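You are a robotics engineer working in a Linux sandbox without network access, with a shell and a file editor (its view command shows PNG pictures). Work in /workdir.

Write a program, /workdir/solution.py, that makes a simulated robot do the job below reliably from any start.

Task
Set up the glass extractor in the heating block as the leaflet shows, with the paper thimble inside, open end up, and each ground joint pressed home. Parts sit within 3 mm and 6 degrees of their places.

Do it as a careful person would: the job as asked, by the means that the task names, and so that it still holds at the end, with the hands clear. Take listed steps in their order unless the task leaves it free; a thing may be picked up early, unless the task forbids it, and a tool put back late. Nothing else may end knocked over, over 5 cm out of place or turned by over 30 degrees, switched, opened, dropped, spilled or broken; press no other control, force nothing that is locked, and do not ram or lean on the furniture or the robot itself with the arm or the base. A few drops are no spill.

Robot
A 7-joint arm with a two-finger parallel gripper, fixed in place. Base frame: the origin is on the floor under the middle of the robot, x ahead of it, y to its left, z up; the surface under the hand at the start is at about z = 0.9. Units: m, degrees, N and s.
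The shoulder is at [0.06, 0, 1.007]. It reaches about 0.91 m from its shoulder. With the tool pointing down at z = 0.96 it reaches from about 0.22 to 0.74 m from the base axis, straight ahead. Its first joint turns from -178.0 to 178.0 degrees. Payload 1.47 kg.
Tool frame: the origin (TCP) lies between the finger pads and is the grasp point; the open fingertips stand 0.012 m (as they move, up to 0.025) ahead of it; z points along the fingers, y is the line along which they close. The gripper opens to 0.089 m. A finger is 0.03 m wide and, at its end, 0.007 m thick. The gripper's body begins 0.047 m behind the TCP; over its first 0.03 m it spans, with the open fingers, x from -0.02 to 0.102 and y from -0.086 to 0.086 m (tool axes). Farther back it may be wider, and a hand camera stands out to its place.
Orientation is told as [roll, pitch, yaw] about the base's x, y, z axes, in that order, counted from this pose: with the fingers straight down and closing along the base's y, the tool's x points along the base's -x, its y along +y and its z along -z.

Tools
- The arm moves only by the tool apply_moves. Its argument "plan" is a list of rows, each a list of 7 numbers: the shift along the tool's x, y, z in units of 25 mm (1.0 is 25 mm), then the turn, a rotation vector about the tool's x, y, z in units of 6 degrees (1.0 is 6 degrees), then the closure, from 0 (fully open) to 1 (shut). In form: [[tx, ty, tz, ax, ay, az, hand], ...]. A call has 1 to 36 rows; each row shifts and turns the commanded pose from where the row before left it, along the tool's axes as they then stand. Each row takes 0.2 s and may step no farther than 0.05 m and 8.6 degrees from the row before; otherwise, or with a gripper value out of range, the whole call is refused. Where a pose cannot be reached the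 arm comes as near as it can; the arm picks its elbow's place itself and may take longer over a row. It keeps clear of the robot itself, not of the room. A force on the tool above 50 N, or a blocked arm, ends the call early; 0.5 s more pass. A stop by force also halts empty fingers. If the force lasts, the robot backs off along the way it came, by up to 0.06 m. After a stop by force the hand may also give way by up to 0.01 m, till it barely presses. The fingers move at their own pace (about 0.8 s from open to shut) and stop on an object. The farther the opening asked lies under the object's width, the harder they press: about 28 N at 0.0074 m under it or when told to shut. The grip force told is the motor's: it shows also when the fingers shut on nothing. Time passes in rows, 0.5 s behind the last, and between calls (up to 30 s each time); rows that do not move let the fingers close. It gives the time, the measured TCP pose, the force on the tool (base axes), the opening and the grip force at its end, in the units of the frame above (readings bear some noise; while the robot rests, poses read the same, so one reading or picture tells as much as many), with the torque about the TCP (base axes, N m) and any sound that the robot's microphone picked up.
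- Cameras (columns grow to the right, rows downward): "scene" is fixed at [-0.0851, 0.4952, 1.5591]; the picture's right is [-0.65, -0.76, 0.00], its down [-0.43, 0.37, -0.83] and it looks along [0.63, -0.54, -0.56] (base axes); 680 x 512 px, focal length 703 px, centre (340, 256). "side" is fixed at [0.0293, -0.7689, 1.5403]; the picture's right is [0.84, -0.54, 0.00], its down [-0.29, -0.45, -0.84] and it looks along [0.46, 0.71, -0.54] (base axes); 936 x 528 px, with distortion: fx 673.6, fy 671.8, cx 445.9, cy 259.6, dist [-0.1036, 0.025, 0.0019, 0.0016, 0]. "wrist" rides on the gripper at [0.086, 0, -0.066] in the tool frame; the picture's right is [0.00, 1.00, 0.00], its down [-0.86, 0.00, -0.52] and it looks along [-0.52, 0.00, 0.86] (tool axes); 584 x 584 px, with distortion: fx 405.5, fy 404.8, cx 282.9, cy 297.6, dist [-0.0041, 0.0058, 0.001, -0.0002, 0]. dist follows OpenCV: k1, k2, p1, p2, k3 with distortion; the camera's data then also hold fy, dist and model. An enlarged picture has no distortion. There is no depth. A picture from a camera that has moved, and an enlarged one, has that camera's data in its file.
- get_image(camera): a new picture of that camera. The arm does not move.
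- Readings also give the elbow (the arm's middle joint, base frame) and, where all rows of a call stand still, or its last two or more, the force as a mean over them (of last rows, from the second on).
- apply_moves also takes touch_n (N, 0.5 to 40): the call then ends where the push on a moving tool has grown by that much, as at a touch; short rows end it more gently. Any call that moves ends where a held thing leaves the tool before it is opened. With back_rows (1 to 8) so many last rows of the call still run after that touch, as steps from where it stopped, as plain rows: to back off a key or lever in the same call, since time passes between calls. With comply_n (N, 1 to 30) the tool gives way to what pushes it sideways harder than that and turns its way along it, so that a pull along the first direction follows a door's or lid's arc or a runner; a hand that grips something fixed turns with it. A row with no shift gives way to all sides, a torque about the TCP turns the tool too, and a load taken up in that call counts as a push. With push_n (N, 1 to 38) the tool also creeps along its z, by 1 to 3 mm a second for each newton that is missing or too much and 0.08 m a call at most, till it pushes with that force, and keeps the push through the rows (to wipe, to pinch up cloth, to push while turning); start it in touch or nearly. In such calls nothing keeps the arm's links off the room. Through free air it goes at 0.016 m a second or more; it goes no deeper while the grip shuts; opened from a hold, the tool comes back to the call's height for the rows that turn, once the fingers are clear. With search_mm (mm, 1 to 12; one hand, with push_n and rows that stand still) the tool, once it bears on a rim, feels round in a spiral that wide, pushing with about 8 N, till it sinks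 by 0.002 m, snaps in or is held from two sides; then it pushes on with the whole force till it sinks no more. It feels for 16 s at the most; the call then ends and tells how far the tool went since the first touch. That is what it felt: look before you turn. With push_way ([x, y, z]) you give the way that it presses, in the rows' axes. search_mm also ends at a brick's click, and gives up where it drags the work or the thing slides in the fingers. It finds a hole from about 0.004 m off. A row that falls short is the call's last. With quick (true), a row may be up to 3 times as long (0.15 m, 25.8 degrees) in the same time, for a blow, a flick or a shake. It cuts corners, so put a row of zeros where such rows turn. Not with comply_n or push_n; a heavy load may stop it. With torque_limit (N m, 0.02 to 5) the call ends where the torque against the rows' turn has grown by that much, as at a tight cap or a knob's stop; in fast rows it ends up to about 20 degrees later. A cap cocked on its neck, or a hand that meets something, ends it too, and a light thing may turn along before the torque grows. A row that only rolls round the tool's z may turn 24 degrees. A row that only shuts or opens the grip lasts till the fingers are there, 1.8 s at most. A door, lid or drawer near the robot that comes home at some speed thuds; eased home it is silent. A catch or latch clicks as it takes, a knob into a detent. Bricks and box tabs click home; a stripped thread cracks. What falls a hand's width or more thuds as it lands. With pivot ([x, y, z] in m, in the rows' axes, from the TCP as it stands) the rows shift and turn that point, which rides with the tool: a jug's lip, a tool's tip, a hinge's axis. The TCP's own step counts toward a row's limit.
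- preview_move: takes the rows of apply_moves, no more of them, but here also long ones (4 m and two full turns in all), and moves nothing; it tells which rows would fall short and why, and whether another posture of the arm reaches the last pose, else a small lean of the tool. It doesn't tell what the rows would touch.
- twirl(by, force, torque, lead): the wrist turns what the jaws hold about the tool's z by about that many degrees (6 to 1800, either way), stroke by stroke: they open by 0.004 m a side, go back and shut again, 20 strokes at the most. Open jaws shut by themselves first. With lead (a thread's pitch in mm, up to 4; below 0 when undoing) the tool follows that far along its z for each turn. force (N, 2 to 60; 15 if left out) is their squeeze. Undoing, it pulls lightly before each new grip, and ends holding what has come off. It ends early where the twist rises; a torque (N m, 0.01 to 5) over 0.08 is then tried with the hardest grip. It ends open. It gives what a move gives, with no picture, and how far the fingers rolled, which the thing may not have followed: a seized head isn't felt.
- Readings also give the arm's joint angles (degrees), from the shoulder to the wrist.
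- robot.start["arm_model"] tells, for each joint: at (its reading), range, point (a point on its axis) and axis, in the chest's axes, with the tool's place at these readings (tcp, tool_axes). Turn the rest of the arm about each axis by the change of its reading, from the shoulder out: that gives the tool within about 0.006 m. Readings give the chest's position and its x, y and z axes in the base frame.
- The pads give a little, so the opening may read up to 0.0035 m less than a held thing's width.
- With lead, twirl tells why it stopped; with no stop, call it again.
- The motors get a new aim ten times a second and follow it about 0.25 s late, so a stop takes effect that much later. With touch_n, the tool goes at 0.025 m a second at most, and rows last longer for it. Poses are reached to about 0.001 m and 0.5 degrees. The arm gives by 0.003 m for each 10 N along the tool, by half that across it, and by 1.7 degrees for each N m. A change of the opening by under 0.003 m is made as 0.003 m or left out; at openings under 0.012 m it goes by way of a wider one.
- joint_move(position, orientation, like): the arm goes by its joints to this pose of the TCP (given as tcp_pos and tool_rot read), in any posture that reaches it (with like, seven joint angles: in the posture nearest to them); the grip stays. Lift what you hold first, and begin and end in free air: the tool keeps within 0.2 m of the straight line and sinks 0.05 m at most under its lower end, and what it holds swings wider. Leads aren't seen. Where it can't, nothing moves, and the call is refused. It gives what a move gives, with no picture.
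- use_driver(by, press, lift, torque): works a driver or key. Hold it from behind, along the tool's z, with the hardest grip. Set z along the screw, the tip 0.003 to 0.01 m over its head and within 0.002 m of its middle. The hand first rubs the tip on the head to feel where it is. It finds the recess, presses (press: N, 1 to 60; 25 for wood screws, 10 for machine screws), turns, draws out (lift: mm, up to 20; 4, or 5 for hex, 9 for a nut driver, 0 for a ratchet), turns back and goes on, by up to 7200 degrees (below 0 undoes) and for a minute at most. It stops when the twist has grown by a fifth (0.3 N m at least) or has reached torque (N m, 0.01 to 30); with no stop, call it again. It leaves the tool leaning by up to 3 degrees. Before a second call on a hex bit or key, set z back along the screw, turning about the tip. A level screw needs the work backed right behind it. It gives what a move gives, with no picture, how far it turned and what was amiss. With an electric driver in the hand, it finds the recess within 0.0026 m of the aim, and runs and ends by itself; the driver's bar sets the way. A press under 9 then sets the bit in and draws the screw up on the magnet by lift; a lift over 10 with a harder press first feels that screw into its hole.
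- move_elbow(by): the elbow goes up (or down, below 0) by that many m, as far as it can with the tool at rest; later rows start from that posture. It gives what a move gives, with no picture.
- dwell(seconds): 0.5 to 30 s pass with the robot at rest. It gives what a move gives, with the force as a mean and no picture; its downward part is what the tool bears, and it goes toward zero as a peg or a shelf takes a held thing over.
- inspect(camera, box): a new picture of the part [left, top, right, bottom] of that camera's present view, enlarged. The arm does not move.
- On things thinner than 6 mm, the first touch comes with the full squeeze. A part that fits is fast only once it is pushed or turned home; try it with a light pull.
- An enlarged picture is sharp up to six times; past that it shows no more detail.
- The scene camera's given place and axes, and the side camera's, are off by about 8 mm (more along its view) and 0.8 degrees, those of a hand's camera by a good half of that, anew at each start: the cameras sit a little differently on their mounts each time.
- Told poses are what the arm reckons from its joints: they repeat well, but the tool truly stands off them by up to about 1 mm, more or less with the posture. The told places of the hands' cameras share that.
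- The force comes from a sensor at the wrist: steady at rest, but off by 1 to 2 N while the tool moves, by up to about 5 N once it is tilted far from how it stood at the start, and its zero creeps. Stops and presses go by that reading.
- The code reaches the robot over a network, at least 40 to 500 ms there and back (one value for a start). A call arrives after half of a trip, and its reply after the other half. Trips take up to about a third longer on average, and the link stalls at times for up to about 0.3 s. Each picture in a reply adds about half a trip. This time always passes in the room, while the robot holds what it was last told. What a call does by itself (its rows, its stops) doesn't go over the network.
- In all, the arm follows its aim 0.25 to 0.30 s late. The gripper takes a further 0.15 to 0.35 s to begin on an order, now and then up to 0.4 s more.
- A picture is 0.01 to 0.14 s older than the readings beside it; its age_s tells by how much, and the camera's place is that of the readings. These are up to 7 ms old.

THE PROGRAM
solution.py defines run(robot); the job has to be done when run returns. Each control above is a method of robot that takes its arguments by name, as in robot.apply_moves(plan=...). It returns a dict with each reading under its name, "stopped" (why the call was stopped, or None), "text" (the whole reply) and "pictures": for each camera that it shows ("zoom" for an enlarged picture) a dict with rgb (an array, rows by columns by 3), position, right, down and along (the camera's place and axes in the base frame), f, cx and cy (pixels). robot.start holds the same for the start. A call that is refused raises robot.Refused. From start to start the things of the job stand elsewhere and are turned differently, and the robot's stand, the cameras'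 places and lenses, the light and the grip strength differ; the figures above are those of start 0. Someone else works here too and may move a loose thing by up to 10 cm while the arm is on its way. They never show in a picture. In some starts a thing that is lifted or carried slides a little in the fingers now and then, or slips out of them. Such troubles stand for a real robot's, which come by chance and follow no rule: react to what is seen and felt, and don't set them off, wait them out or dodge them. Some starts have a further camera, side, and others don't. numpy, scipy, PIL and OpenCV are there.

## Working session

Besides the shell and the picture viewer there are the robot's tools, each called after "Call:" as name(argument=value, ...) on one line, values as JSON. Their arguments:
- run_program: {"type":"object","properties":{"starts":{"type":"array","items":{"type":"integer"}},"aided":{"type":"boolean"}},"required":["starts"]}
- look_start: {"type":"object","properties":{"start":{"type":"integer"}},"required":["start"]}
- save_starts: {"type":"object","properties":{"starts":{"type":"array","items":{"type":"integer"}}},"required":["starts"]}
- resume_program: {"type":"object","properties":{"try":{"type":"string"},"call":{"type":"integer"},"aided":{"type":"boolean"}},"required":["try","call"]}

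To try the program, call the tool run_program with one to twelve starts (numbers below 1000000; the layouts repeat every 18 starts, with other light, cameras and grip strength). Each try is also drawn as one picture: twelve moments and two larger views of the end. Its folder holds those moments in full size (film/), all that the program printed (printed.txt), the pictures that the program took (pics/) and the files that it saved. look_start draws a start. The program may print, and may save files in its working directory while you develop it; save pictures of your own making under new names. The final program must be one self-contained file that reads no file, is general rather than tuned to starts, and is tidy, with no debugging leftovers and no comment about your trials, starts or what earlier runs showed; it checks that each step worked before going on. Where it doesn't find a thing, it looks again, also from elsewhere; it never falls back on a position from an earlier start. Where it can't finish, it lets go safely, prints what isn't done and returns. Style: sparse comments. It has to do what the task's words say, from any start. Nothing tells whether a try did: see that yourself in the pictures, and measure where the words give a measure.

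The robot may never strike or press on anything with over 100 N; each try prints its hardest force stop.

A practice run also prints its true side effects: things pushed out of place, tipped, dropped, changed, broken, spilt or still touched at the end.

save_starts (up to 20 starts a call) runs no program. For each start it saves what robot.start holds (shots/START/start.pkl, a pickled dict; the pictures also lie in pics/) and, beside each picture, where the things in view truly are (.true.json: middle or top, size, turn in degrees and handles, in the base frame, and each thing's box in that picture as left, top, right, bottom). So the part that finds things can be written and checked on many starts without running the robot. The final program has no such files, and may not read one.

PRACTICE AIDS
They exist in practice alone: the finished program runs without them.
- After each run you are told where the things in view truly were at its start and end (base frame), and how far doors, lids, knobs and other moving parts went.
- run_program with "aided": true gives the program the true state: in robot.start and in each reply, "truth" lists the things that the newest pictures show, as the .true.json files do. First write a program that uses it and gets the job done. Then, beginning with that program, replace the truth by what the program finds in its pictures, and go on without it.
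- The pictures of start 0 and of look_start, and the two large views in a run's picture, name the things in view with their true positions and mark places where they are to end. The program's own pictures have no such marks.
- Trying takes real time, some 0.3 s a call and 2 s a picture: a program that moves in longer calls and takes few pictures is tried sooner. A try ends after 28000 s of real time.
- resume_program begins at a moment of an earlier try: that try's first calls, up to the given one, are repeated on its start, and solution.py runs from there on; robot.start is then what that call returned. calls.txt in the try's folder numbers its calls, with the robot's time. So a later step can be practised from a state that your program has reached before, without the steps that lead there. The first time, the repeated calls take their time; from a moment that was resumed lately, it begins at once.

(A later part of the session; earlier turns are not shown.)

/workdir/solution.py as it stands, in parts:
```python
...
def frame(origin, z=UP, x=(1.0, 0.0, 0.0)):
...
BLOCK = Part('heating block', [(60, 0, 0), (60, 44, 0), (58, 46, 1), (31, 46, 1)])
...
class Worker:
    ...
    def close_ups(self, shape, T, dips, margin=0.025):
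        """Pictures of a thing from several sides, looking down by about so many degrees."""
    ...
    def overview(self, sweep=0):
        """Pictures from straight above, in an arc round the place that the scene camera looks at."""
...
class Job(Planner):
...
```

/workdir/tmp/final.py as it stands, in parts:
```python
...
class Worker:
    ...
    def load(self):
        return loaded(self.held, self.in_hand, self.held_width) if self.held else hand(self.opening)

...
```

View /workdir/tmp/a.png

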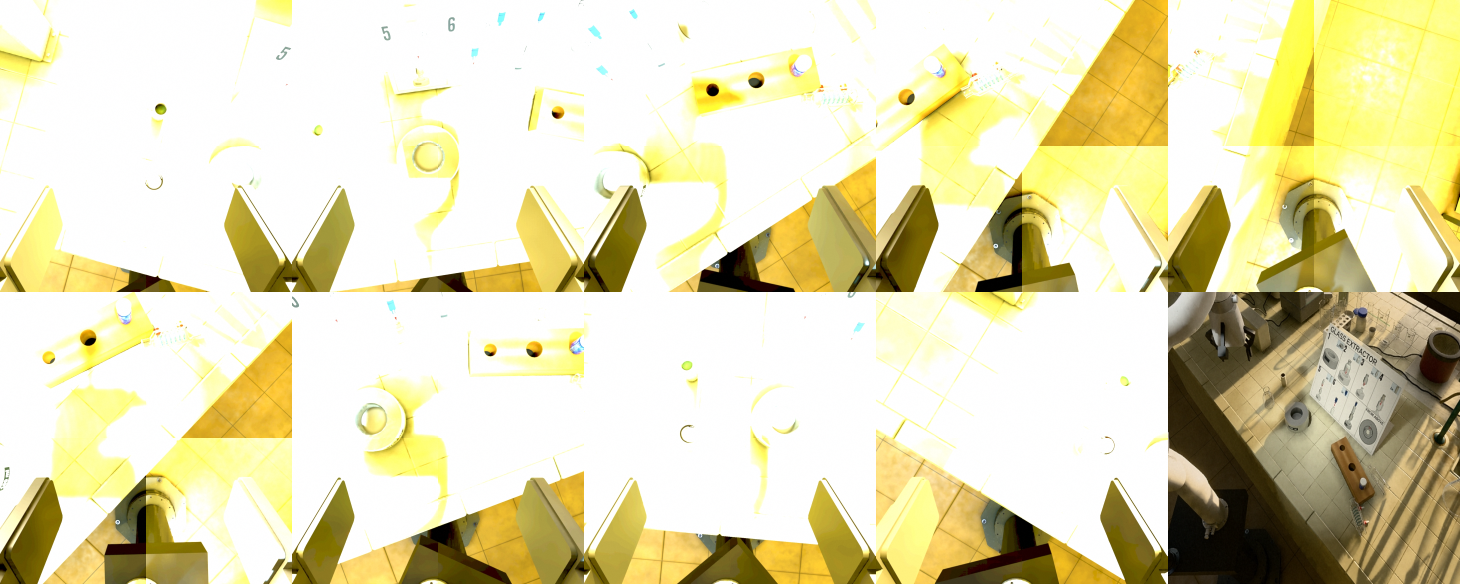

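```bash
cd /workdir; ls runs/044_start93/pics | grep -v zoom | grep png | tr '\n' ' '; python3 - <<'EOF'
import glob,cv2,numpy as np,json
fs=sorted(glob.glob('/workdir/runs/044_start93/pics/*zoom.png'))
print(len(fs),[round(float((cv2.imread(f).min(2)>245).mean()),2) for f in fs[::26]])
print(json.load(open('/workdir/runs/044_start93/pics/000_wrist.json')))
rows=[]
for d in sorted(glob.glob('/workdir/runs/0[2-4]*')):
    z=sorted(glob.glob(d+'/pics/*zoom.png'))[:16]
    if len(z)<16 or not glob.glob(d+'/pics/000_wrist.png'): continue
    w=cv2.imread(d+'/pics/000_wrist.png'); ims=[cv2.imread(f)[::4,::4] for f in z]
    rows.append((round(float(np.mean([(i.max(2)>250).mean() for i in ims])),2),int(np.median([np.median(i) for i in ims])),int(np.median(w)),d.split('/')[-1]))
rows.sort(reverse=True); print(len(rows),rows[:12]); print(sorted(rows,key=lambda r:r[1])[:6])
ims=[cv2.resize(cv2.imread(f'/workdir/runs/{r}/pics/000_wrist.png'),(292,292)) for r in ['044_start93','037_start75',rows[1][3],rows[2][3]]]
cv2.imwrite('/workdir/tmp/a.png',np.hstack(ims))
EOF
```

```text
000_scene.png 000_side.png 000_wrist.png 624 [0.84, 0.81, 0.61, 0.83, 0.86, 0.83, 0.6, 0.79, 0.81, 0.79, 0.64, 0.81, 0.79, 0.81, 0.6, 0.83, 0.85, 0.81, 0.6, 0.82, 0.84, 0.83, 0.59, 0.81]
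{'position': [0.2474, -0.2049, 1.3217], 'right': [-0.0001, 1.0, -0.0028], 'down': [0.8558, 0.0015, 0.5173], 'along': [0.5173, -0.0024, -0.8558], 'f': 405.5, 'cx': 282.9, 'cy': 297.6, 'fy': 404.8, 'dist': [-0.0041, 0.0058, 0.001, -0.0002, 0], 'model': 'radial', 'age_s': 0.041}
135 [(0.83, 255, 255, '044_start93'), (0.28, 134, 103, '043_start8'), (0.28, 134, 103, '041_start8'), (0.21, 117, 85, '038_start87'), (0.19, 129, 110, '036_start65'), (0.13, 149, 115, '037_start77'), (0.13, 141, 65, '034_start59'), (0.12, 131, 119, '028_start36'), (0.11, 135, 117, '033_start48'), (0.11, 126, 81, '044_start92'), (0.11, 104, 85, '025_start19'), (0.11, 103, 85, '031_start19')]
[(0.0, 69, 106, '034_start55'), (0.01, 78, 139, '044_start97'), (0.0, 79, 139, '026_start34'), (0.0, 79, 127, '025_start24'), (0.01, 80, 169, '038_start1000'), (0.01, 82, 81, '038_start412345')]
```

View /workdir/tmp/a.png

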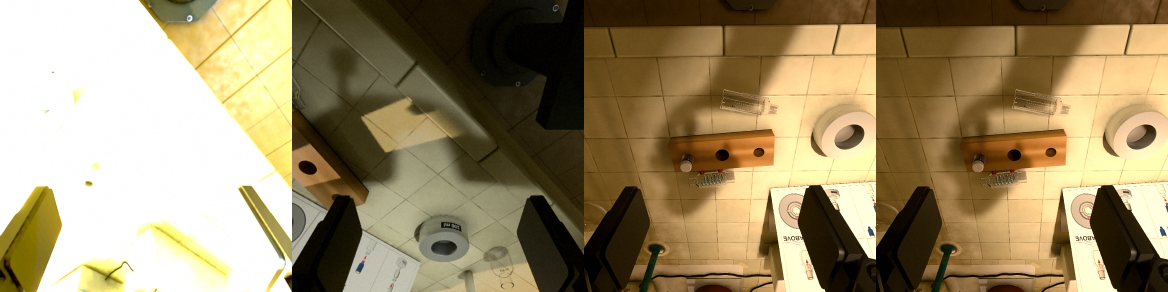

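```bash
cd /workdir; cp tmp/final_v2.py solution.py; cat >> solution.py <<'EOF'


def run(robot):
    job = Job(robot)
    stat = lambda p: '%d/%.2f' % (np.percentile(p['rgb'][..., 2], 30), (p['rgb'].min(2) > 245).mean())
    print('start', {k: stat(p) for k, p in robot.start['pictures'].items()})
    print('get', [stat(robot.get_image(camera='wrist')['pictures']['wrist']) for _ in range(6)])
    robot.dwell(seconds=20)
    print('wait', stat(robot.get_image(camera='wrist')['pictures']['wrist']))
    print('zoom', [stat(robot.inspect(camera='wrist', box=b)['pictures']['zoom']) for b in ([0, 0, 584, 584], [0, 0, 292, 292], [100, 200, 200, 300], [480, 0, 584, 104])])
    r = job.rows([[0, 0, 0.1, 0, 0, 0]]); print('move', {k: stat(p) for k, p in r['pictures'].items()})
    job.overview(0)
    print('get', [stat(robot.get_image(camera='wrist')['pictures']['wrist']) for _ in range(4)])
    job.close_ups(BLOCK, frame(np.array([0.372, -0.404, 0.9])), [52, 52])
    print('get', [stat(robot.get_image(camera='wrist')['pictures']['wrist']) for _ in range(4)])
    print(robot.get_image(camera='wrist')['text'][:600])
EOF
```

```text
(no output)
```

Call:
run_program(starts=[93], aided=true)

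```text
start 93: the program ran to its end; ended at 48 s after 47 calls; force stops 0; side effects: none; picture: runs/045_start93/film.png
truly, at the start (base frame, m): heating block middle [0.372, -0.404, 0.923], turned -107.0 degrees; extraction flask middle [0.46, -0.251, 0.942], turned 115.0 degrees; paper thimble middle [0.563, -0.326, 0.93], turned 175.0 degrees; extractor body middle [0.114, -0.769, 0.918], turned -58.0 degrees; coil condenser middle [-0.015, -0.675, 0.915], turned -74.0 degrees; drying tube middle [0.072, -0.691, 0.948], turned -155.0 degrees
truly, at the end (base frame, m): heating block middle [0.372, -0.404, 0.923], turned -107.0 degrees; extraction flask middle [0.46, -0.251, 0.942], turned 115.0 degrees; paper thimble middle [0.563, -0.326, 0.93], turned 175.0 degrees; extractor body middle [0.114, -0.769, 0.918], turned -58.0 degrees; coil condenser middle [-0.015, -0.675, 0.915], turned -74.0 degrees; drying tube middle [0.072, -0.691, 0.948], turned -155.0 degrees; leaflet middle [0.422, -0.682, 1.033], turned -136.0 degrees; glassware holder middle [0.144, -0.657, 0.918], turned -155.0 degrees
start {'scene': '26/0.00', 'wrist': '229/0.68', 'side': '12/0.01'}
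get ['234/0.69', '239/0.69', '237/0.69', '229/0.68', '225/0.68', '237/0.69']
wait 236/0.69
zoom ['226/0.68', '254/0.97', '254/0.90', '205/0.04']
move {}
get ['62/0.37', '60/0.36', '64/0.37', '61/0.36']
get ['232/0.67', '209/0.63', '230/0.67', '215/0.64']
taken
```

```bash
cd /workdir; cp tmp/final_v2.py solution.py; ls runs/045_start93/pics | grep png | tr '\n' ' '
```

```text
000_scene.png 000_side.png 000_wrist.png 001_wrist.png 002_wrist.png 003_wrist.png 004_wrist.png 005_wrist.png 006_wrist.png 009_wrist.png 010_zoom.png 011_zoom.png 012_zoom.png 013_zoom.png 018_zoom.png 019_zoom.png 020_zoom.png 021_zoom.png 023_zoom.png 024_zoom.png 025_zoom.png 026_zoom.png 029_zoom.png 030_zoom.png 031_zoom.png 032_zoom.png 034_zoom.png 035_zoom.png 036_zoom.png 037_zoom.png 038_wrist.png 040_wrist.png 041_wrist.png 042_wrist.png 044_zoom.png 047_zoom.png 048_wrist.png 049_wrist.png 050_wrist.png 051_wrist.png 052_wrist.png 
```

```bash
cd /workdir && cmp solution.py tmp/final_v2.py && echo same && ls runs/044_start100 && cat runs/044_start100/printed.txt && cat runs/044_start100/calls.txt | head -80
```

```text
same
calls.txt
film
film.png
pics
printed.txt
solution.py
Setback: the heating block is no longer in its place.
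Setback: the fingers met something at the extractor body.
Setback: the fingers met something at the extractor body.
The extractor is set up.
1 2.4 s joint_move
2 4.7 s joint_move
3 5.2 s inspect
4 5.8 s inspect
5 6.5 s inspect
6 7.1 s inspect
7 9.6 s joint_move
8 10.1 s inspect
9 10.7 s inspect
10 11.3 s inspect
11 12.0 s inspect
12 13.7 s joint_move
13 14.2 s inspect
14 14.8 s inspect
15 15.4 s inspect
16 16.0 s inspect
17 17.9 s joint_move
18 18.4 s inspect
19 19.0 s inspect
20 19.6 s inspect
21 20.3 s inspect
22 53.8 s joint_move
23 54.2 s inspect
24 57.1 s joint_move
25 57.6 s inspect
26 60.4 s joint_move
27 60.9 s inspect
28 63.4 s joint_move
29 63.9 s inspect
30 67.7 s joint_move
31 68.2 s inspect
32 71.7 s joint_move
33 74.2 s joint_move
34 74.7 s inspect
35 77.1 s joint_move
36 77.5 s inspect
37 80.3 s joint_move
38 82.9 s joint_move
39 83.3 s inspect
40 87.2 s joint_move
41 89.7 s joint_move
42 90.2 s inspect
43 93.0 s joint_move
44 95.6 s joint_move
45 96.0 s inspect
46 99.7 s joint_move
47 102.2 s joint_move
48 102.7 s inspect
49 106.3 s joint_move
50 108.9 s joint_move
51 109.4 s inspect
52 113.5 s joint_move
53 115.9 s joint_move
54 116.3 s inspect
55 120.1 s joint_move
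56 120.5 s inspect
57 125.7 s joint_move
58 128.5 s joint_move
59 129.0 s inspect
60 129.6 s inspect
61 130.3 s inspect
62 131.5 s inspect
63 132.2 s inspect
64 132.8 s inspect
65 136.8 s joint_move
66 138.7 s joint_move
67 139.1 s inspect
68 142.6 s joint_move
69 143.1 s inspect
70 148.2 s apply_moves
71 149.4 s joint_move
72 151.2 s joint_move
73 152.4 s joint_move
74 152.8 s inspect
75 154.2 s apply_moves
76 156.7 s apply_moves
77 158.5 s apply_moves
78 160.4 s apply_moves
79 161.6 s joint_move
80 163.9 s joint_move
```

```bash
cd /workdir && wc -l src/*.py && cat src/h_job.py
```

```text
   117 src/a_geo.py
   239 src/b_parts.py
    28 src/base.py
   261 src/c_vision.py
   173 src/d_arm.py
    16 src/dbg.py
   163 src/e_robot.py
    45 src/exp.py
   291 src/f_find.py
   152 src/g_plan.py
   318 src/h_job.py
    48 src/kin.py
    23 src/viz.py
    35 src/x_collect.py
    50 src/x_dev.py
    20 src/x_drop.py
    22 src/x_drop2.py
    19 src/x_fake.py
    18 src/x_kick.py
    14 src/x_ontop.py
    49 src/x_release.py
    25 src/x_survey.py
  2126 total
class Job(Planner):
    def __init__(self, robot):
        super().__init__(robot)
        self.surveyed, self.done, self.doubted = False, 0, []

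    def lift(self, by, **options):
        return self.slide(shifted(self.tool, UP * by), **options)

    def centred(self, T):
        """A part's pose in the tool frame once the jaws have shut on it."""
        in_hand = np.linalg.inv(self.tool) @ T
        if abs(in_hand[1, 2]) < 0.7:
            in_hand = frame(in_hand[:3, 3] * [1, 0, 1], in_hand[:3, 2] * [1, 0, 1], in_hand[:3, 0])
        return in_hand

    def views_of(self, shape, T, beyond=0.0):
        centre, span = middle(shape, T), shape.span + beyond
        return [self.picture_of(centre, span + 0.025),
                *(self.picture_from(camera, centre, span + 0.03) for camera in self.fixed)]

    def miss(self, shape, elsewhere=()):
        """Breaks off for a thing that seems to have moved, unless a closer look has already cleared such a doubt."""
        place = self.bench.poses[shape][:3, 3]
        if not any(np.linalg.norm(place - cleared) < 0.005 for cleared in self.doubted):
            self.doubted.append(place)
            self.bench.ghosts += [(shape, T) for T in elsewhere]
            raise Trouble(f'the {shape.name} is no longer in its place')

    def expect(self, part, views):
        T = self.bench.poses[part]
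        score = climb(part, T[None], views, np.array([2, 1.4, 1]) * MM)[1][0]
        self.note('hover', part, T, score)
        if score < 0.12:
            self.miss(part)

    def expect_block(self):
        T = self.bench.poses[BLOCK]
        views = self.views_of(BLOCK, T, 0.07)
        poses, scores = search(BLOCK, standing(self.spots([T[:3, 3]], 0.11, 1e5)), views, 5 * MM)
        self.note('block', BLOCK, poses[0], scores * 10, np.linalg.norm(poses[:, :3, 3] - T[:3, 3], axis=1) * 1000)
        if scores[0] > 0.25 and np.linalg.norm(poses[0, :3, 3] - T[:3, 3]) > 0.008:
            self.miss(BLOCK, poses[:1])

    def draw_to_middle(self, squeeze, opening):
        """Takes a standing part just off the table and sets it back, midway between the fingers."""
        self.set_opening(squeeze)
        self.lift(0.003)
        self.lift(-0.002)
        self.set_opening(opening)
        self.lift(-0.001)

    def grasp(self, move):
        part, T = move.part, self.bench.poses[move.part]
        self.set_opening(move.opening)
        if not self.travel(shifted(T @ move.grip, UP * 0.05), move.over_part):
            raise Trouble(f'there is no way to the {part.name}')
        views = [self.picture_of(middle(part, T), part.span + 0.015)]
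        self.expect(part, views)
        # A thimble that is cocked between the pads jumps aside when it is let go, so it is gripped dead centre.
        delicate = part is THIMBLE and move.final
        if delicate:
            T = fit([(part, T, liberty(part, T))], views, (1, 0.7, 0.5)).poses[0]
        self.slide(shifted(T @ move.grip, UP * 0.04))
        if not self.slide(T @ move.grip, touch_n=8):
            self.lift(0.05)
            raise Trouble(f'the fingers met something at the {part.name}')
        squeeze = move.width - 0.004 if part is THIMBLE else 0
        if delicate:
            self.draw_to_middle(squeeze, move.width + 0.003)
        width = self.set_opening(squeeze)
        if not -0.0045 < width - move.width < 0.003 or self.reading['grip_force'] < 4:
            self.set_opening(move.opening)
            self.lift(0.05)
            raise Trouble(f'the fingers missed the {part.name}')
        self.held, self.in_hand, self.held_width = part, self.centred(T), width
        self.ends = [T, move.goal]
        self.vacated.append(middle(part, T))
        del self.bench.poses[part]

    def gauge_held(self, doubtful=False):
        """Measures how the part lies in the fingers, and tells how far its foot has moved there."""
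        part, T, tool = self.held, self.tool @ self.in_hand, self.tool
        views = self.views_of(part, T)
        axis, jaws, lever = T[:3, 2], tool[:3, 1], middle(part, T) - tool[:3, 3]
        across = np.cross(jaws, axis)
        ways = np.vstack([freedom([axis * MM, across * 0.5 * MM]),
                          *(np.r_[np.cross(turn, lever), turn] for turn in (jaws * 0.02, across * 0.004))])
        amounts = RANDOM.normal(size=(5000, 4)) * RANDOM.uniform(0, 1, (5000, 1)) * [10, 10, 18, 5]
        guesses = twisted(T, amounts @ ways, middle(part, T))
        possible = contact(part, np.linalg.inv(tool) @ guesses, self.held_width) > 0
        amounts, guesses = amounts[possible], guesses[possible]
        # Colours find a part that has moved far, but only its edges tell whether it has moved at all.
        bare = part.colourless()
        unlikely = 0.003 * np.linalg.norm(amounts, axis=1)
        scores = [support(shape, guesses, views, 1.5 * MM) - unlikely for shape in (part, bare)]
        guesses = np.vstack([best_apart(part, guesses, score, 8, 2 * MM)[0] for score in scores])
        guesses, scores = climb(bare, guesses, views, np.array([1.4, 1, 0.7, 0.5]) * MM, ways=ways)
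        guesses, _ = best_apart(part, guesses, scores, 3, 2 * MM)
        fits = [fit([(bare, pose, ways)], views, (1, 0.7, 0.5, 0.5)) for pose in (T, *guesses)]
        scores = [sum(view.best_evidence(bare, pose) for view in aligned) for (pose,), _, aligned, _ in fits]
        poses, gripped = np.array([each.poses[0] for each in fits]), local(T, tool[None, :3, 3])
        scores -= 12 * np.abs((placed(poses, gripped)[:, 0] - tool[:3, 3]) @ across)
        scores -= contact(part, np.linalg.inv(tool) @ poses, self.held_width) == 0
        scores[0] += 0.1 if doubtful else 0.13
        found = poses[np.argmax(scores)]
        self.note('held', part, found, scores[0] - (0.1 if doubtful else 0.13), max(scores[1:]), local(T, fits[0].poses[0][:3, 3]) * 1000, local(T, fits[1 + np.argmax(scores[1:])].poses[0][:3, 3]) * 1000, np.degrees(turn_between(T, found)))
        self.in_hand = np.linalg.inv(tool) @ found
        return np.linalg.norm(found[:3, 3] - T[:3, 3])

    def aim(self, goal, doubtful):
        """Brings the held part, wherever it now lies in the fingers, to this pose."""
        part = self.held
        for _ in range(3):
            tool = goal @ np.linalg.inv(self.in_hand)
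            room = self.bench.room(np.array([tool, shifted(tool, -UP * 0.02)]), hand(self.held_width)).min()
            if room < -0.001 or not self.slide(tool):
                raise Trouble(f'the {part.name} has slid too far in the fingers')
            if self.gauge_held(doubtful) < 0.002:
                break
            doubtful = True
        if part is THIMBLE and goal[2, 3] > self.bench.level + 0.12:
            views = self.views_of(BODY, self.bench.poses[BODY])
            for view in views:
                view.cover_only([placed(goal, part.skin)])
            self.expect(BODY, views)

    def lower(self, goal, depth, rise, aloft=False):
        """Lets the held part down into its place, feeling round for the opening if it lands on the rim."""
        offsets = np.vstack([np.zeros((2, 3)), 0.002 * heading(circle(5)), 0.0042 * heading(circle(9))])
        for count, offset in enumerate(offsets if depth else offsets[:1]):
            if count in (0, 1, 7):
                self.aim(shifted(goal, UP * rise), doubtful=count > 0)
            tool = shifted(goal, offset) @ np.linalg.inv(self.in_hand)
            self.slide(shifted(tool, UP * (depth + 0.012)))
            self.slide(shifted(tool, UP * (0.002 if aloft else -0.008)), step=0.004, touch_n=4)
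            if aloft and not self.reading['stopped']:
                self.slide(tool, touch_n=4)
            proud = self.tool[2, 3] - tool[2, 3]
            self.note('lower', self.held, self.tool @ self.in_hand, proud * 1000, offset * 1000)
            if not (aloft or self.reading['stopped']):
                break
            if proud < (0.6 * depth if depth else 0.02):
                return
            self.lift(0.008)
        self.slide(shifted(goal, UP * rise) @ np.linalg.inv(self.in_hand))
        raise Trouble(f'the {self.held.name} does not go into its place')

    def push(self, force, rows=4):
        return self.rows(np.zeros((rows, 6)), push_n=force, push_way=(-self.tool[2, :3]).tolist())['text']

    def press_home(self):
        """Presses on the held part until every joint below it has been heard to snap in."""
        top = self.tool[2, 3]
        for force in (22, 30, 34, 38):
            if self.snaps < JOINTS[self.held] and self.tool[2, 3] > top - 0.02:
                self.push(force)
        self.push(2)

    def release(self, opening, rise):
        part, self.held = self.held, None
        self.bench.poses[part] = self.tool @ self.in_hand
        self.set_opening(opening)
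        self.lift(rise)

    def carry(self, move):
        self.note('move', move.part, move.goal, move)
        self.grasp(move)
        self.lift(0.05, step=0.012)
        if not upright(self.ends[0]):
            self.gauge_held()
        if not self.travel(shifted(move.goal @ move.grip, UP * move.rise), move.over_goal):
            raise Trouble(f'there is no way to carry the {move.part.name}')
        if move.final and move.part is FLASK:
            self.expect_block()
        self.lower(move.goal, move.depth, move.rise, aloft=move.final and move.part is THIMBLE)
        # The condenser cannot be turned by itself once it is fast, so it is pressed only after a look at its turn.
        if move.final and move.part in (BODY, TUBE):
            self.press_home()
        self.release(move.opening, move.rise)
        self.bench.poses[move.part] = self.seat(move.part) if move.final else move.goal

    def set_down(self):
        """Puts the held part wherever it is safe."""
        part, grip, width = self.held, np.linalg.inv(self.in_hand), np.full(999, self.held_width)
        choices = [self.beds(part, side * grip[:3, 1]) for side in (1, -1)]
        for places in choices + [self.stands(part)] if part in HOLES else [self.stands(part)] + choices:
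            costs, postures = self.handling(places.goals @ grip, width[:len(places.goals)], 0.004, places.rise, part)
            for k in np.argsort(costs + places.costs)[:4]:
                above = shifted(places.goals[k] @ grip, UP * places.rise)
                if np.isfinite(costs[k]) and self.travel(above, postures[k]):
                    self.lower(places.goals[k], places.depth, places.rise)
                    return self.release(self.held_width + 0.008, places.rise)
        raise Trouble(f'there is no place to put the {part.name}')

    def let_go(self):
        """Frees the hand after something went wrong."""
        for _ in range(2):
            with suppress(Trouble):
                if self.held:
                    self.set_down()
        if self.held:
            self.held, part = None, self.held
            self.lift(self.bench.level - placed(self.tool @ self.in_hand, part.skin)[:, 2].min(), touch_n=4)
            self.bench.poses[part] = self.tool @ self.in_hand
            self.set_opening(self.held_width + 0.012)
        if self.bench.room(self.tool[None], hand(OPEN))[0] < 0.04:
            self.lift(0.06, touch_n=10)

    def seated(self, part):
        T, seat = self.bench.poses[part], self.seat(part)
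        return upright(T) and np.linalg.norm(T[:3, 3] - seat[:3, 3]) < (0.008 if part is THIMBLE else 0.004)

    def keyed(self, part):
        """The parts whose turn matters and is set by turning this one."""
        fast = part in JOINTS and self.snaps >= JOINTS[part]
        return [each for each in (BODY, CONDENSER) if each is part or fast and JOINTS[each] < JOINTS[part]]

    def skew(self, part):
        right = azimuth(self.bench.poses[BLOCK][:3, 0])
        return np.mean([wrap(azimuth(self.bench.poses[each][:3, 0]) - right) for each in self.keyed(part)] or [0])

    def flaw(self, part):
        if abs(self.skew(part)) > np.radians(3):
            return f'the {part.name} is turned by {np.degrees(self.skew(part)):.0f} degrees'
        if self.snaps < JOINTS.get(part, 0):
            return f'the joint of the {part.name} was not heard to go home'
        return None

    def turned(self, part, angle):
        """The poses of a seated part and of all that is fast to it, after a turn about the stack's axis."""
        return {each: self.bench.poses[each] @ frame(0.0, UP, heading(angle)) for each in [part, *self.keyed(part)]}

    def look_below(self, part):
        """Measures anew how the part that is fast under this one is turned, as it may have crept round."""
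        base = SEATS[part][0]
        if base in self.keyed(part):
            T = self.bench.poses[base]
            found = self.examine(base, T)
            self.bench.poses[base] = T
            crept = wrap(azimuth(found.pose[:3, 0]) - azimuth(T[:3, 0]))
            if found.sureness >= 1 and abs(crept) < np.radians(15):
                self.bench.poses.update(self.turned(base, crept))

    def settle(self, part):
        """Turns a seated part right and presses it home."""
        goals = self.turned(part, -self.skew(part))
        move = self.plan(part, Places(goals[part][None], np.zeros(1), 0.0, 0.05))
        if move:
            self.note('move', part, move.goal, move)
            self.grasp(move)
            self.slide(shifted(move.goal @ move.grip, UP * MM), step=0.0003)
            self.press_home()
            self.release(move.opening, move.rise)
            self.bench.poses.update(goals)

    def install(self, part):
        settled = 0
        for _ in range(10):
            self.locate(part)
            if self.seated(part):
                self.look_below(part)
                if not self.flaw(part) or settled == 3:
                    return
                settled += 1
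                self.settle(part)
            else:
                move = self.next_move(part)
                if not move:
                    raise Trouble(f'the {part.name} cannot be gripped where it is')
                self.carry(move)
        raise Trouble(f'the {part.name} does not get to its place')

    def take_stock(self):
        """Looks at how much of the stack still stands, and where the other parts are."""
        self.locate(BLOCK)
        for part in PARTS[:self.done]:
            self.bench.poses[part] = self.seat(part)
        self.locate(HOLDER)
        for part in PARTS[:self.done][::-1]:
            if part is not THIMBLE:
                self.locate(part)
                if self.seated(part):
                    break
                self.done = PARTS.index(part)
        for part in PARTS[self.done + 1:]:
            self.locate(part)

    def work(self):
        if self.surveyed:
            self.let_go()
            self.take_stock()
        else:
            self.survey()
            self.surveyed = True
        for part in PARTS[self.done:]:
            self.install(part)
            self.done += 1

    def finish(self):
        """Takes the hand away and tells what is not done."""
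        with suppress(Trouble, self.robot.Refused):
            self.let_go()
            self.park()
        flaws = [self.flaw(part) for part in PARTS[:self.done] if {BLOCK, *self.keyed(part)} <= set(self.bench.poses)]
        return [flaw for flaw in flaws if flaw] + [f'the {part.name} is not in its place' for part in PARTS[self.done:]]


def run(robot):
    job = Job(robot)
    for _ in range(12):
        try:
            job.work()
            break
        except (Trouble, robot.Refused, LookupError, ValueError) as trouble:
            print(f'Setback: {trouble}.')
            job.note('trouble', BLOCK, np.eye(4), str(trouble) if isinstance(trouble, Trouble) else 'EXC ' + traceback.format_exc()[-400:].replace('\n', ' '))
    undone = job.finish()
    print(f'Not done: {"; ".join(undone)}.' if undone else 'The extractor is set up.')
```

```bash
cd /workdir && sed -n 80,260p runs/044_start100/calls.txt | tr '\n' ';' | cut -c1-4500; echo; ls runs/044_start100/pics | wc -l; ls runs/044_start100/pics | head -30 | tr '\n' ' '
```

```text
80 163.9 s joint_move;81 165.9 s joint_move;82 166.4 s inspect;83 167.0 s inspect;84 167.6 s inspect;85 170.3 s joint_move;86 173.7 s joint_move;87 177.0 s joint_move;88 178.2 s joint_move;89 179.3 s apply_moves;90 179.7 s inspect;91 180.4 s inspect;92 181.0 s inspect;93 183.3 s apply_moves;94 185.4 s apply_moves;95 187.3 s apply_moves;96 188.8 s apply_moves;97 191.0 s apply_moves;98 193.3 s joint_move;99 193.8 s inspect;100 197.3 s joint_move;101 199.9 s joint_move;102 200.3 s inspect;103 202.3 s joint_move;104 202.8 s inspect;105 205.6 s joint_move;106 208.1 s joint_move;107 208.6 s inspect;108 211.9 s joint_move;109 212.4 s inspect;110 216.0 s joint_move;111 216.5 s inspect;112 218.7 s joint_move;113 220.6 s joint_move;114 221.1 s inspect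;115 224.1 s joint_move;116 226.9 s joint_move;117 229.7 s joint_move;118 230.2 s inspect;119 232.4 s joint_move;120 232.8 s inspect;121 235.6 s joint_move;122 238.0 s joint_move;123 238.5 s inspect;124 240.9 s joint_move;125 241.4 s inspect;126 244.2 s joint_move;127 246.7 s joint_move;128 247.2 s inspect;129 251.7 s joint_move;130 252.2 s inspect;131 256.1 s joint_move;132 259.0 s joint_move;133 259.5 s inspect;134 263.6 s joint_move;135 266.0 s joint_move;136 266.5 s inspect;137 270.1 s joint_move;138 272.6 s joint_move;139 273.1 s inspect;140 276.5 s joint_move;141 277.0 s inspect;142 279.8 s joint_move;143 282.4 s joint_move;144 282.9 s inspect;145 287.7 s joint_move;146 288.1 s inspect;147 291.8 s joint_move;148 294.3 s joint_move;149 294.8 s inspect;150 299.8 s apply_moves;151 302.4 s joint_move;152 305.1 s joint_move;153 305.6 s inspect;154 306.9 s apply_moves;155 309.3 s apply_moves;156 311.4 s apply_moves;157 313.2 s apply_moves;158 314.5 s joint_move;159 316.7 s joint_move;160 318.7 s joint_move;161 319.1 s inspect;162 319.8 s inspect;163 320.4 s inspect;164 322.7 s apply_moves;165 323.2 s inspect;166 323.8 s inspect;167 324.5 s inspect;168 326.6 s apply_moves;169 330.3 s apply_moves;170 332.1 s apply_moves;171 333.6 s apply_moves;172 335.6 s apply_moves;173 336.9 s joint_move;174 337.4 s inspect;175 340.2 s joint_move;176 342.7 s joint_move;177 343.2 s inspect;178 345.9 s joint_move;179 346.4 s inspect;180 348.3 s joint_move;181 349.8 s joint_move;182 350.2 s inspect;183 355.0 s apply_moves;184 357.7 s joint_move;185 360.5 s joint_move;186 361.0 s inspect;187 362.5 s apply_moves;188 365.2 s apply_moves;189 366.7 s apply_moves;190 370.0 s apply_moves;191 372.0 s apply_moves;192 374.0 s joint_move;193 376.8 s joint_move;194 377.3 s inspect;195 379.3 s joint_move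;196 379.8 s inspect;197 382.1 s joint_move;198 382.5 s inspect;199 383.9 s joint_move;200 388.2 s joint_move;201 389.4 s joint_move;202 389.8 s inspect;203 392.0 s joint_move;204 394.0 s joint_move;205 394.4 s inspect;206 397.5 s joint_move;207 400.3 s joint_move;208 403.1 s joint_move;209 403.6 s inspect;210 405.8 s joint_move;211 406.2 s inspect;212 409.0 s joint_move;213 411.5 s joint_move;214 411.9 s inspect;215 415.2 s joint_move;216 415.7 s inspect;217 419.3 s joint_move;218 421.9 s joint_move;219 422.3 s inspect;220 425.4 s joint_move;221 425.9 s inspect;222 429.5 s joint_move;223 432.1 s joint_move;224 432.6 s inspect;225 436.2 s joint_move;226 438.7 s joint_move;227 440.6 s joint_move;228 442.5 s joint_move;229 443.0 s inspect;230 445.8 s joint_move;231 448.4 s joint_move;232 448.8 s inspect;233 452.2 s joint_move;234 452.7 s inspect;235 455.5 s joint_move;236 458.1 s joint_move;237 458.6 s inspect;238 462.4 s joint_move;239 462.9 s inspect;240 465.7 s joint_move;241 468.2 s joint_move;242 468.7 s inspect;243 473.3 s apply_moves;244 475.9 s joint_move;245 478.4 s joint_move;246 478.9 s inspect;247 480.3 s apply_moves;248 482.7 s apply_moves;249 484.2 s apply_moves;250 487.5 s apply_moves;251 489.5 s apply_moves;252 492.6 s joint_move;253 493.1 s inspect;254 495.1 s joint_move;255 495.6 s inspect;256 497.9 s joint_move;257 498.4 s inspect;258 499.8 s joint_move;259 503.2 s joint_move;260 504.4 s joint_move;

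394
000_scene.json 000_scene.png 000_side.json 000_side.png 000_wrist.json 000_wrist.png 003_zoom.json 003_zoom.png 005_zoom.json 005_zoom.png 006_zoom.json 006_zoom.png 007_zoom.json 007_zoom.png 009_zoom.json 009_zoom.png 010_zoom.json 010_zoom.png 012_zoom.json 012_zoom.png 013_zoom.json 013_zoom.png 015_zoom.json 015_zoom.png 016_zoom.json 016_zoom.png 017_zoom.json 017_zoom.png 018_zoom.json 018_zoom.png 
```

View /workdir/runs/044_start100/film.png

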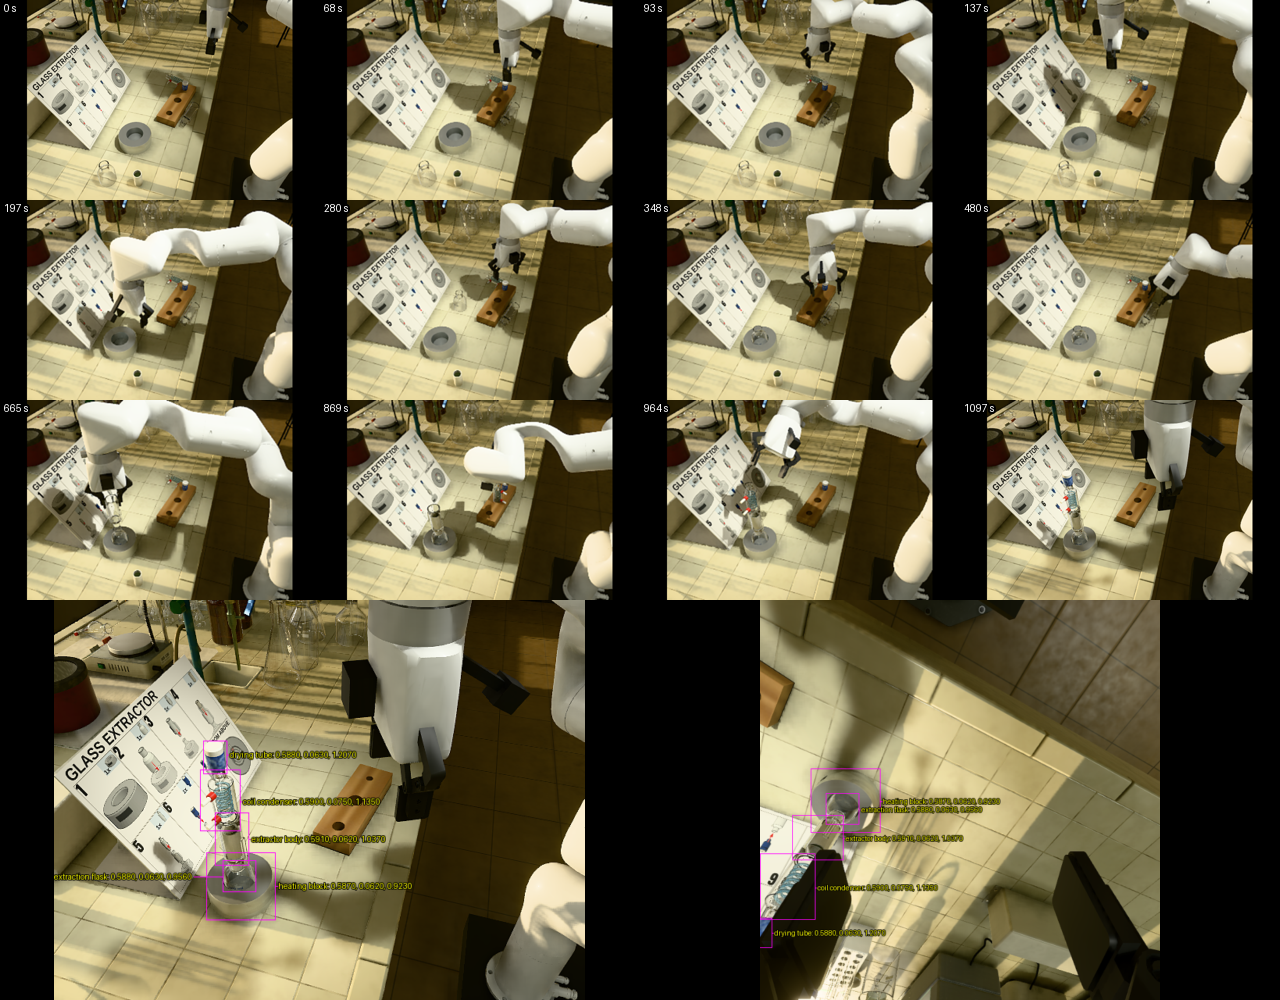

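```bash
cd /workdir && sed -n 260,340p runs/044_start100/calls.txt | tr '\n' ';' | cut -c1-2500; echo; python3 - <<'E'
import json,glob
fs=sorted(glob.glob('runs/044_start100/pics/*.json'))
for f in fs:
    d=json.load(open(f))
    t=d.get('time_s') or d.get('time')
    if f.endswith('000_wrist.json') or f.endswith('003_zoom.json'): print(f,d)
E
ls runs/044_start100/pics | grep png | tr '\n' ' ' | sed 's/_zoom.png//g' | cut -c1-1500
```

```text
260 504.4 s joint_move;261 504.9 s inspect;262 507.1 s joint_move;263 509.0 s joint_move;264 509.5 s inspect;265 512.5 s joint_move;266 515.3 s joint_move;267 518.1 s joint_move;268 518.6 s inspect;269 520.8 s joint_move;270 521.2 s inspect;271 524.0 s joint_move;272 526.6 s joint_move;273 527.1 s inspect;274 529.7 s joint_move;275 530.2 s inspect;276 533.0 s joint_move;277 535.6 s joint_move;278 536.0 s inspect;279 539.1 s joint_move;280 539.5 s inspect;281 543.1 s joint_move;282 545.7 s joint_move;283 546.2 s inspect;284 549.6 s joint_move;285 552.2 s joint_move;286 555.0 s joint_move;287 556.9 s joint_move;288 557.3 s inspect;289 560.1 s joint_move;290 562.7 s joint_move;291 563.2 s inspect;292 566.6 s joint_move;293 567.0 s inspect;294 569.8 s joint_move;295 572.4 s joint_move;296 572.9 s inspect;297 577.3 s joint_move;298 577.8 s inspect;299 581.4 s joint_move;300 584.0 s joint_move;301 584.4 s inspect;302 588.9 s apply_moves;303 591.5 s joint_move;304 594.1 s joint_move;305 594.5 s inspect;306 595.9 s apply_moves;307 598.3 s apply_moves;308 600.9 s apply_moves;309 602.8 s apply_moves;310 603.2 s inspect;311 603.9 s inspect;312 604.5 s inspect;313 607.0 s joint_move;314 609.1 s joint_move;315 611.1 s joint_move;316 612.4 s joint_move;317 613.4 s apply_moves;318 613.9 s inspect;319 614.5 s inspect;320 615.2 s inspect;321 617.3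 s apply_moves;322 620.5 s apply_moves;323 622.3 s apply_moves;324 623.9 s apply_moves;325 626.0 s apply_moves;326 627.3 s joint_move;327 627.8 s inspect;328 629.4 s joint_move;329 631.1 s joint_move;330 632.9 s joint_move;331 634.1 s joint_move;332 634.5 s inspect;333 637.5 s joint_move;334 638.0 s inspect;335 641.0 s joint_move;336 641.4 s inspect;337 647.3 s apply_moves;338 650.5 s joint_move;339 650.9 s inspect;340 652.3 s apply_moves;

runs/044_start100/pics/000_wrist.json {'position': [0.2516, -0.2815, 1.2378], 'right': [-0.0012, 1.0, 0.0035], 'down': [0.8563, -0.0008, 0.5166], 'along': [0.5166, 0.0035, -0.8563], 'f': 405.5, 'cx': 282.9, 'cy': 297.6, 'fy': 404.8, 'dist': [-0.0041, 0.0058, 0.001, -0.0002, 0], 'model': 'radial', 'age_s': 0.043}
runs/044_start100/pics/003_zoom.json {'position': [0.3033, -0.4696, 1.3305], 'right': [-0.8879, -0.46, -0.0036], 'down': [-0.46, 0.8879, 0.0003], 'along': [0.003, 0.002, -1.0], 'f': 807.4, 'cx': 564.6, 'cy': 595.1, 'age_s': 0.051}
000_scene.png 000_side.png 000_wrist.png 003 005 006 007 009 010 012 013 015 016 017 018 021 022 023 024 027 029 032 034 037 041 043 047 051 055 059 063 067 070 074 075 076 077 078 079 083 085 091 101 102 103 110 111 112 120 124 126 130 132 134 138 142 145 148 150 154 156 159 163 166 168 172 174 177 182 191 192 193 195 196 197 205 208 210 214 218 227 229 231 236 239 243 245 249 251 254 256 260 265 268 270 274 276 279 283 291 293 295 299 303 307 309 312 314 318 320 323 328 331 334 337 339 342 346 352 353 354 360 361 362 369 375 377 379 382 390 392 393 402 405 408 410 414 417 423 437 438 439 440 441 442 450 454 456 461 466 467 468 473 474 475 482 485 489 494 495 496 502 503 504 511 513 515 520 526 536 537 538 546 548 553 555 558 569 572 577 579 583 588 593 597 600 602 605 615 616 617 626 628 630 633 638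 642 
```

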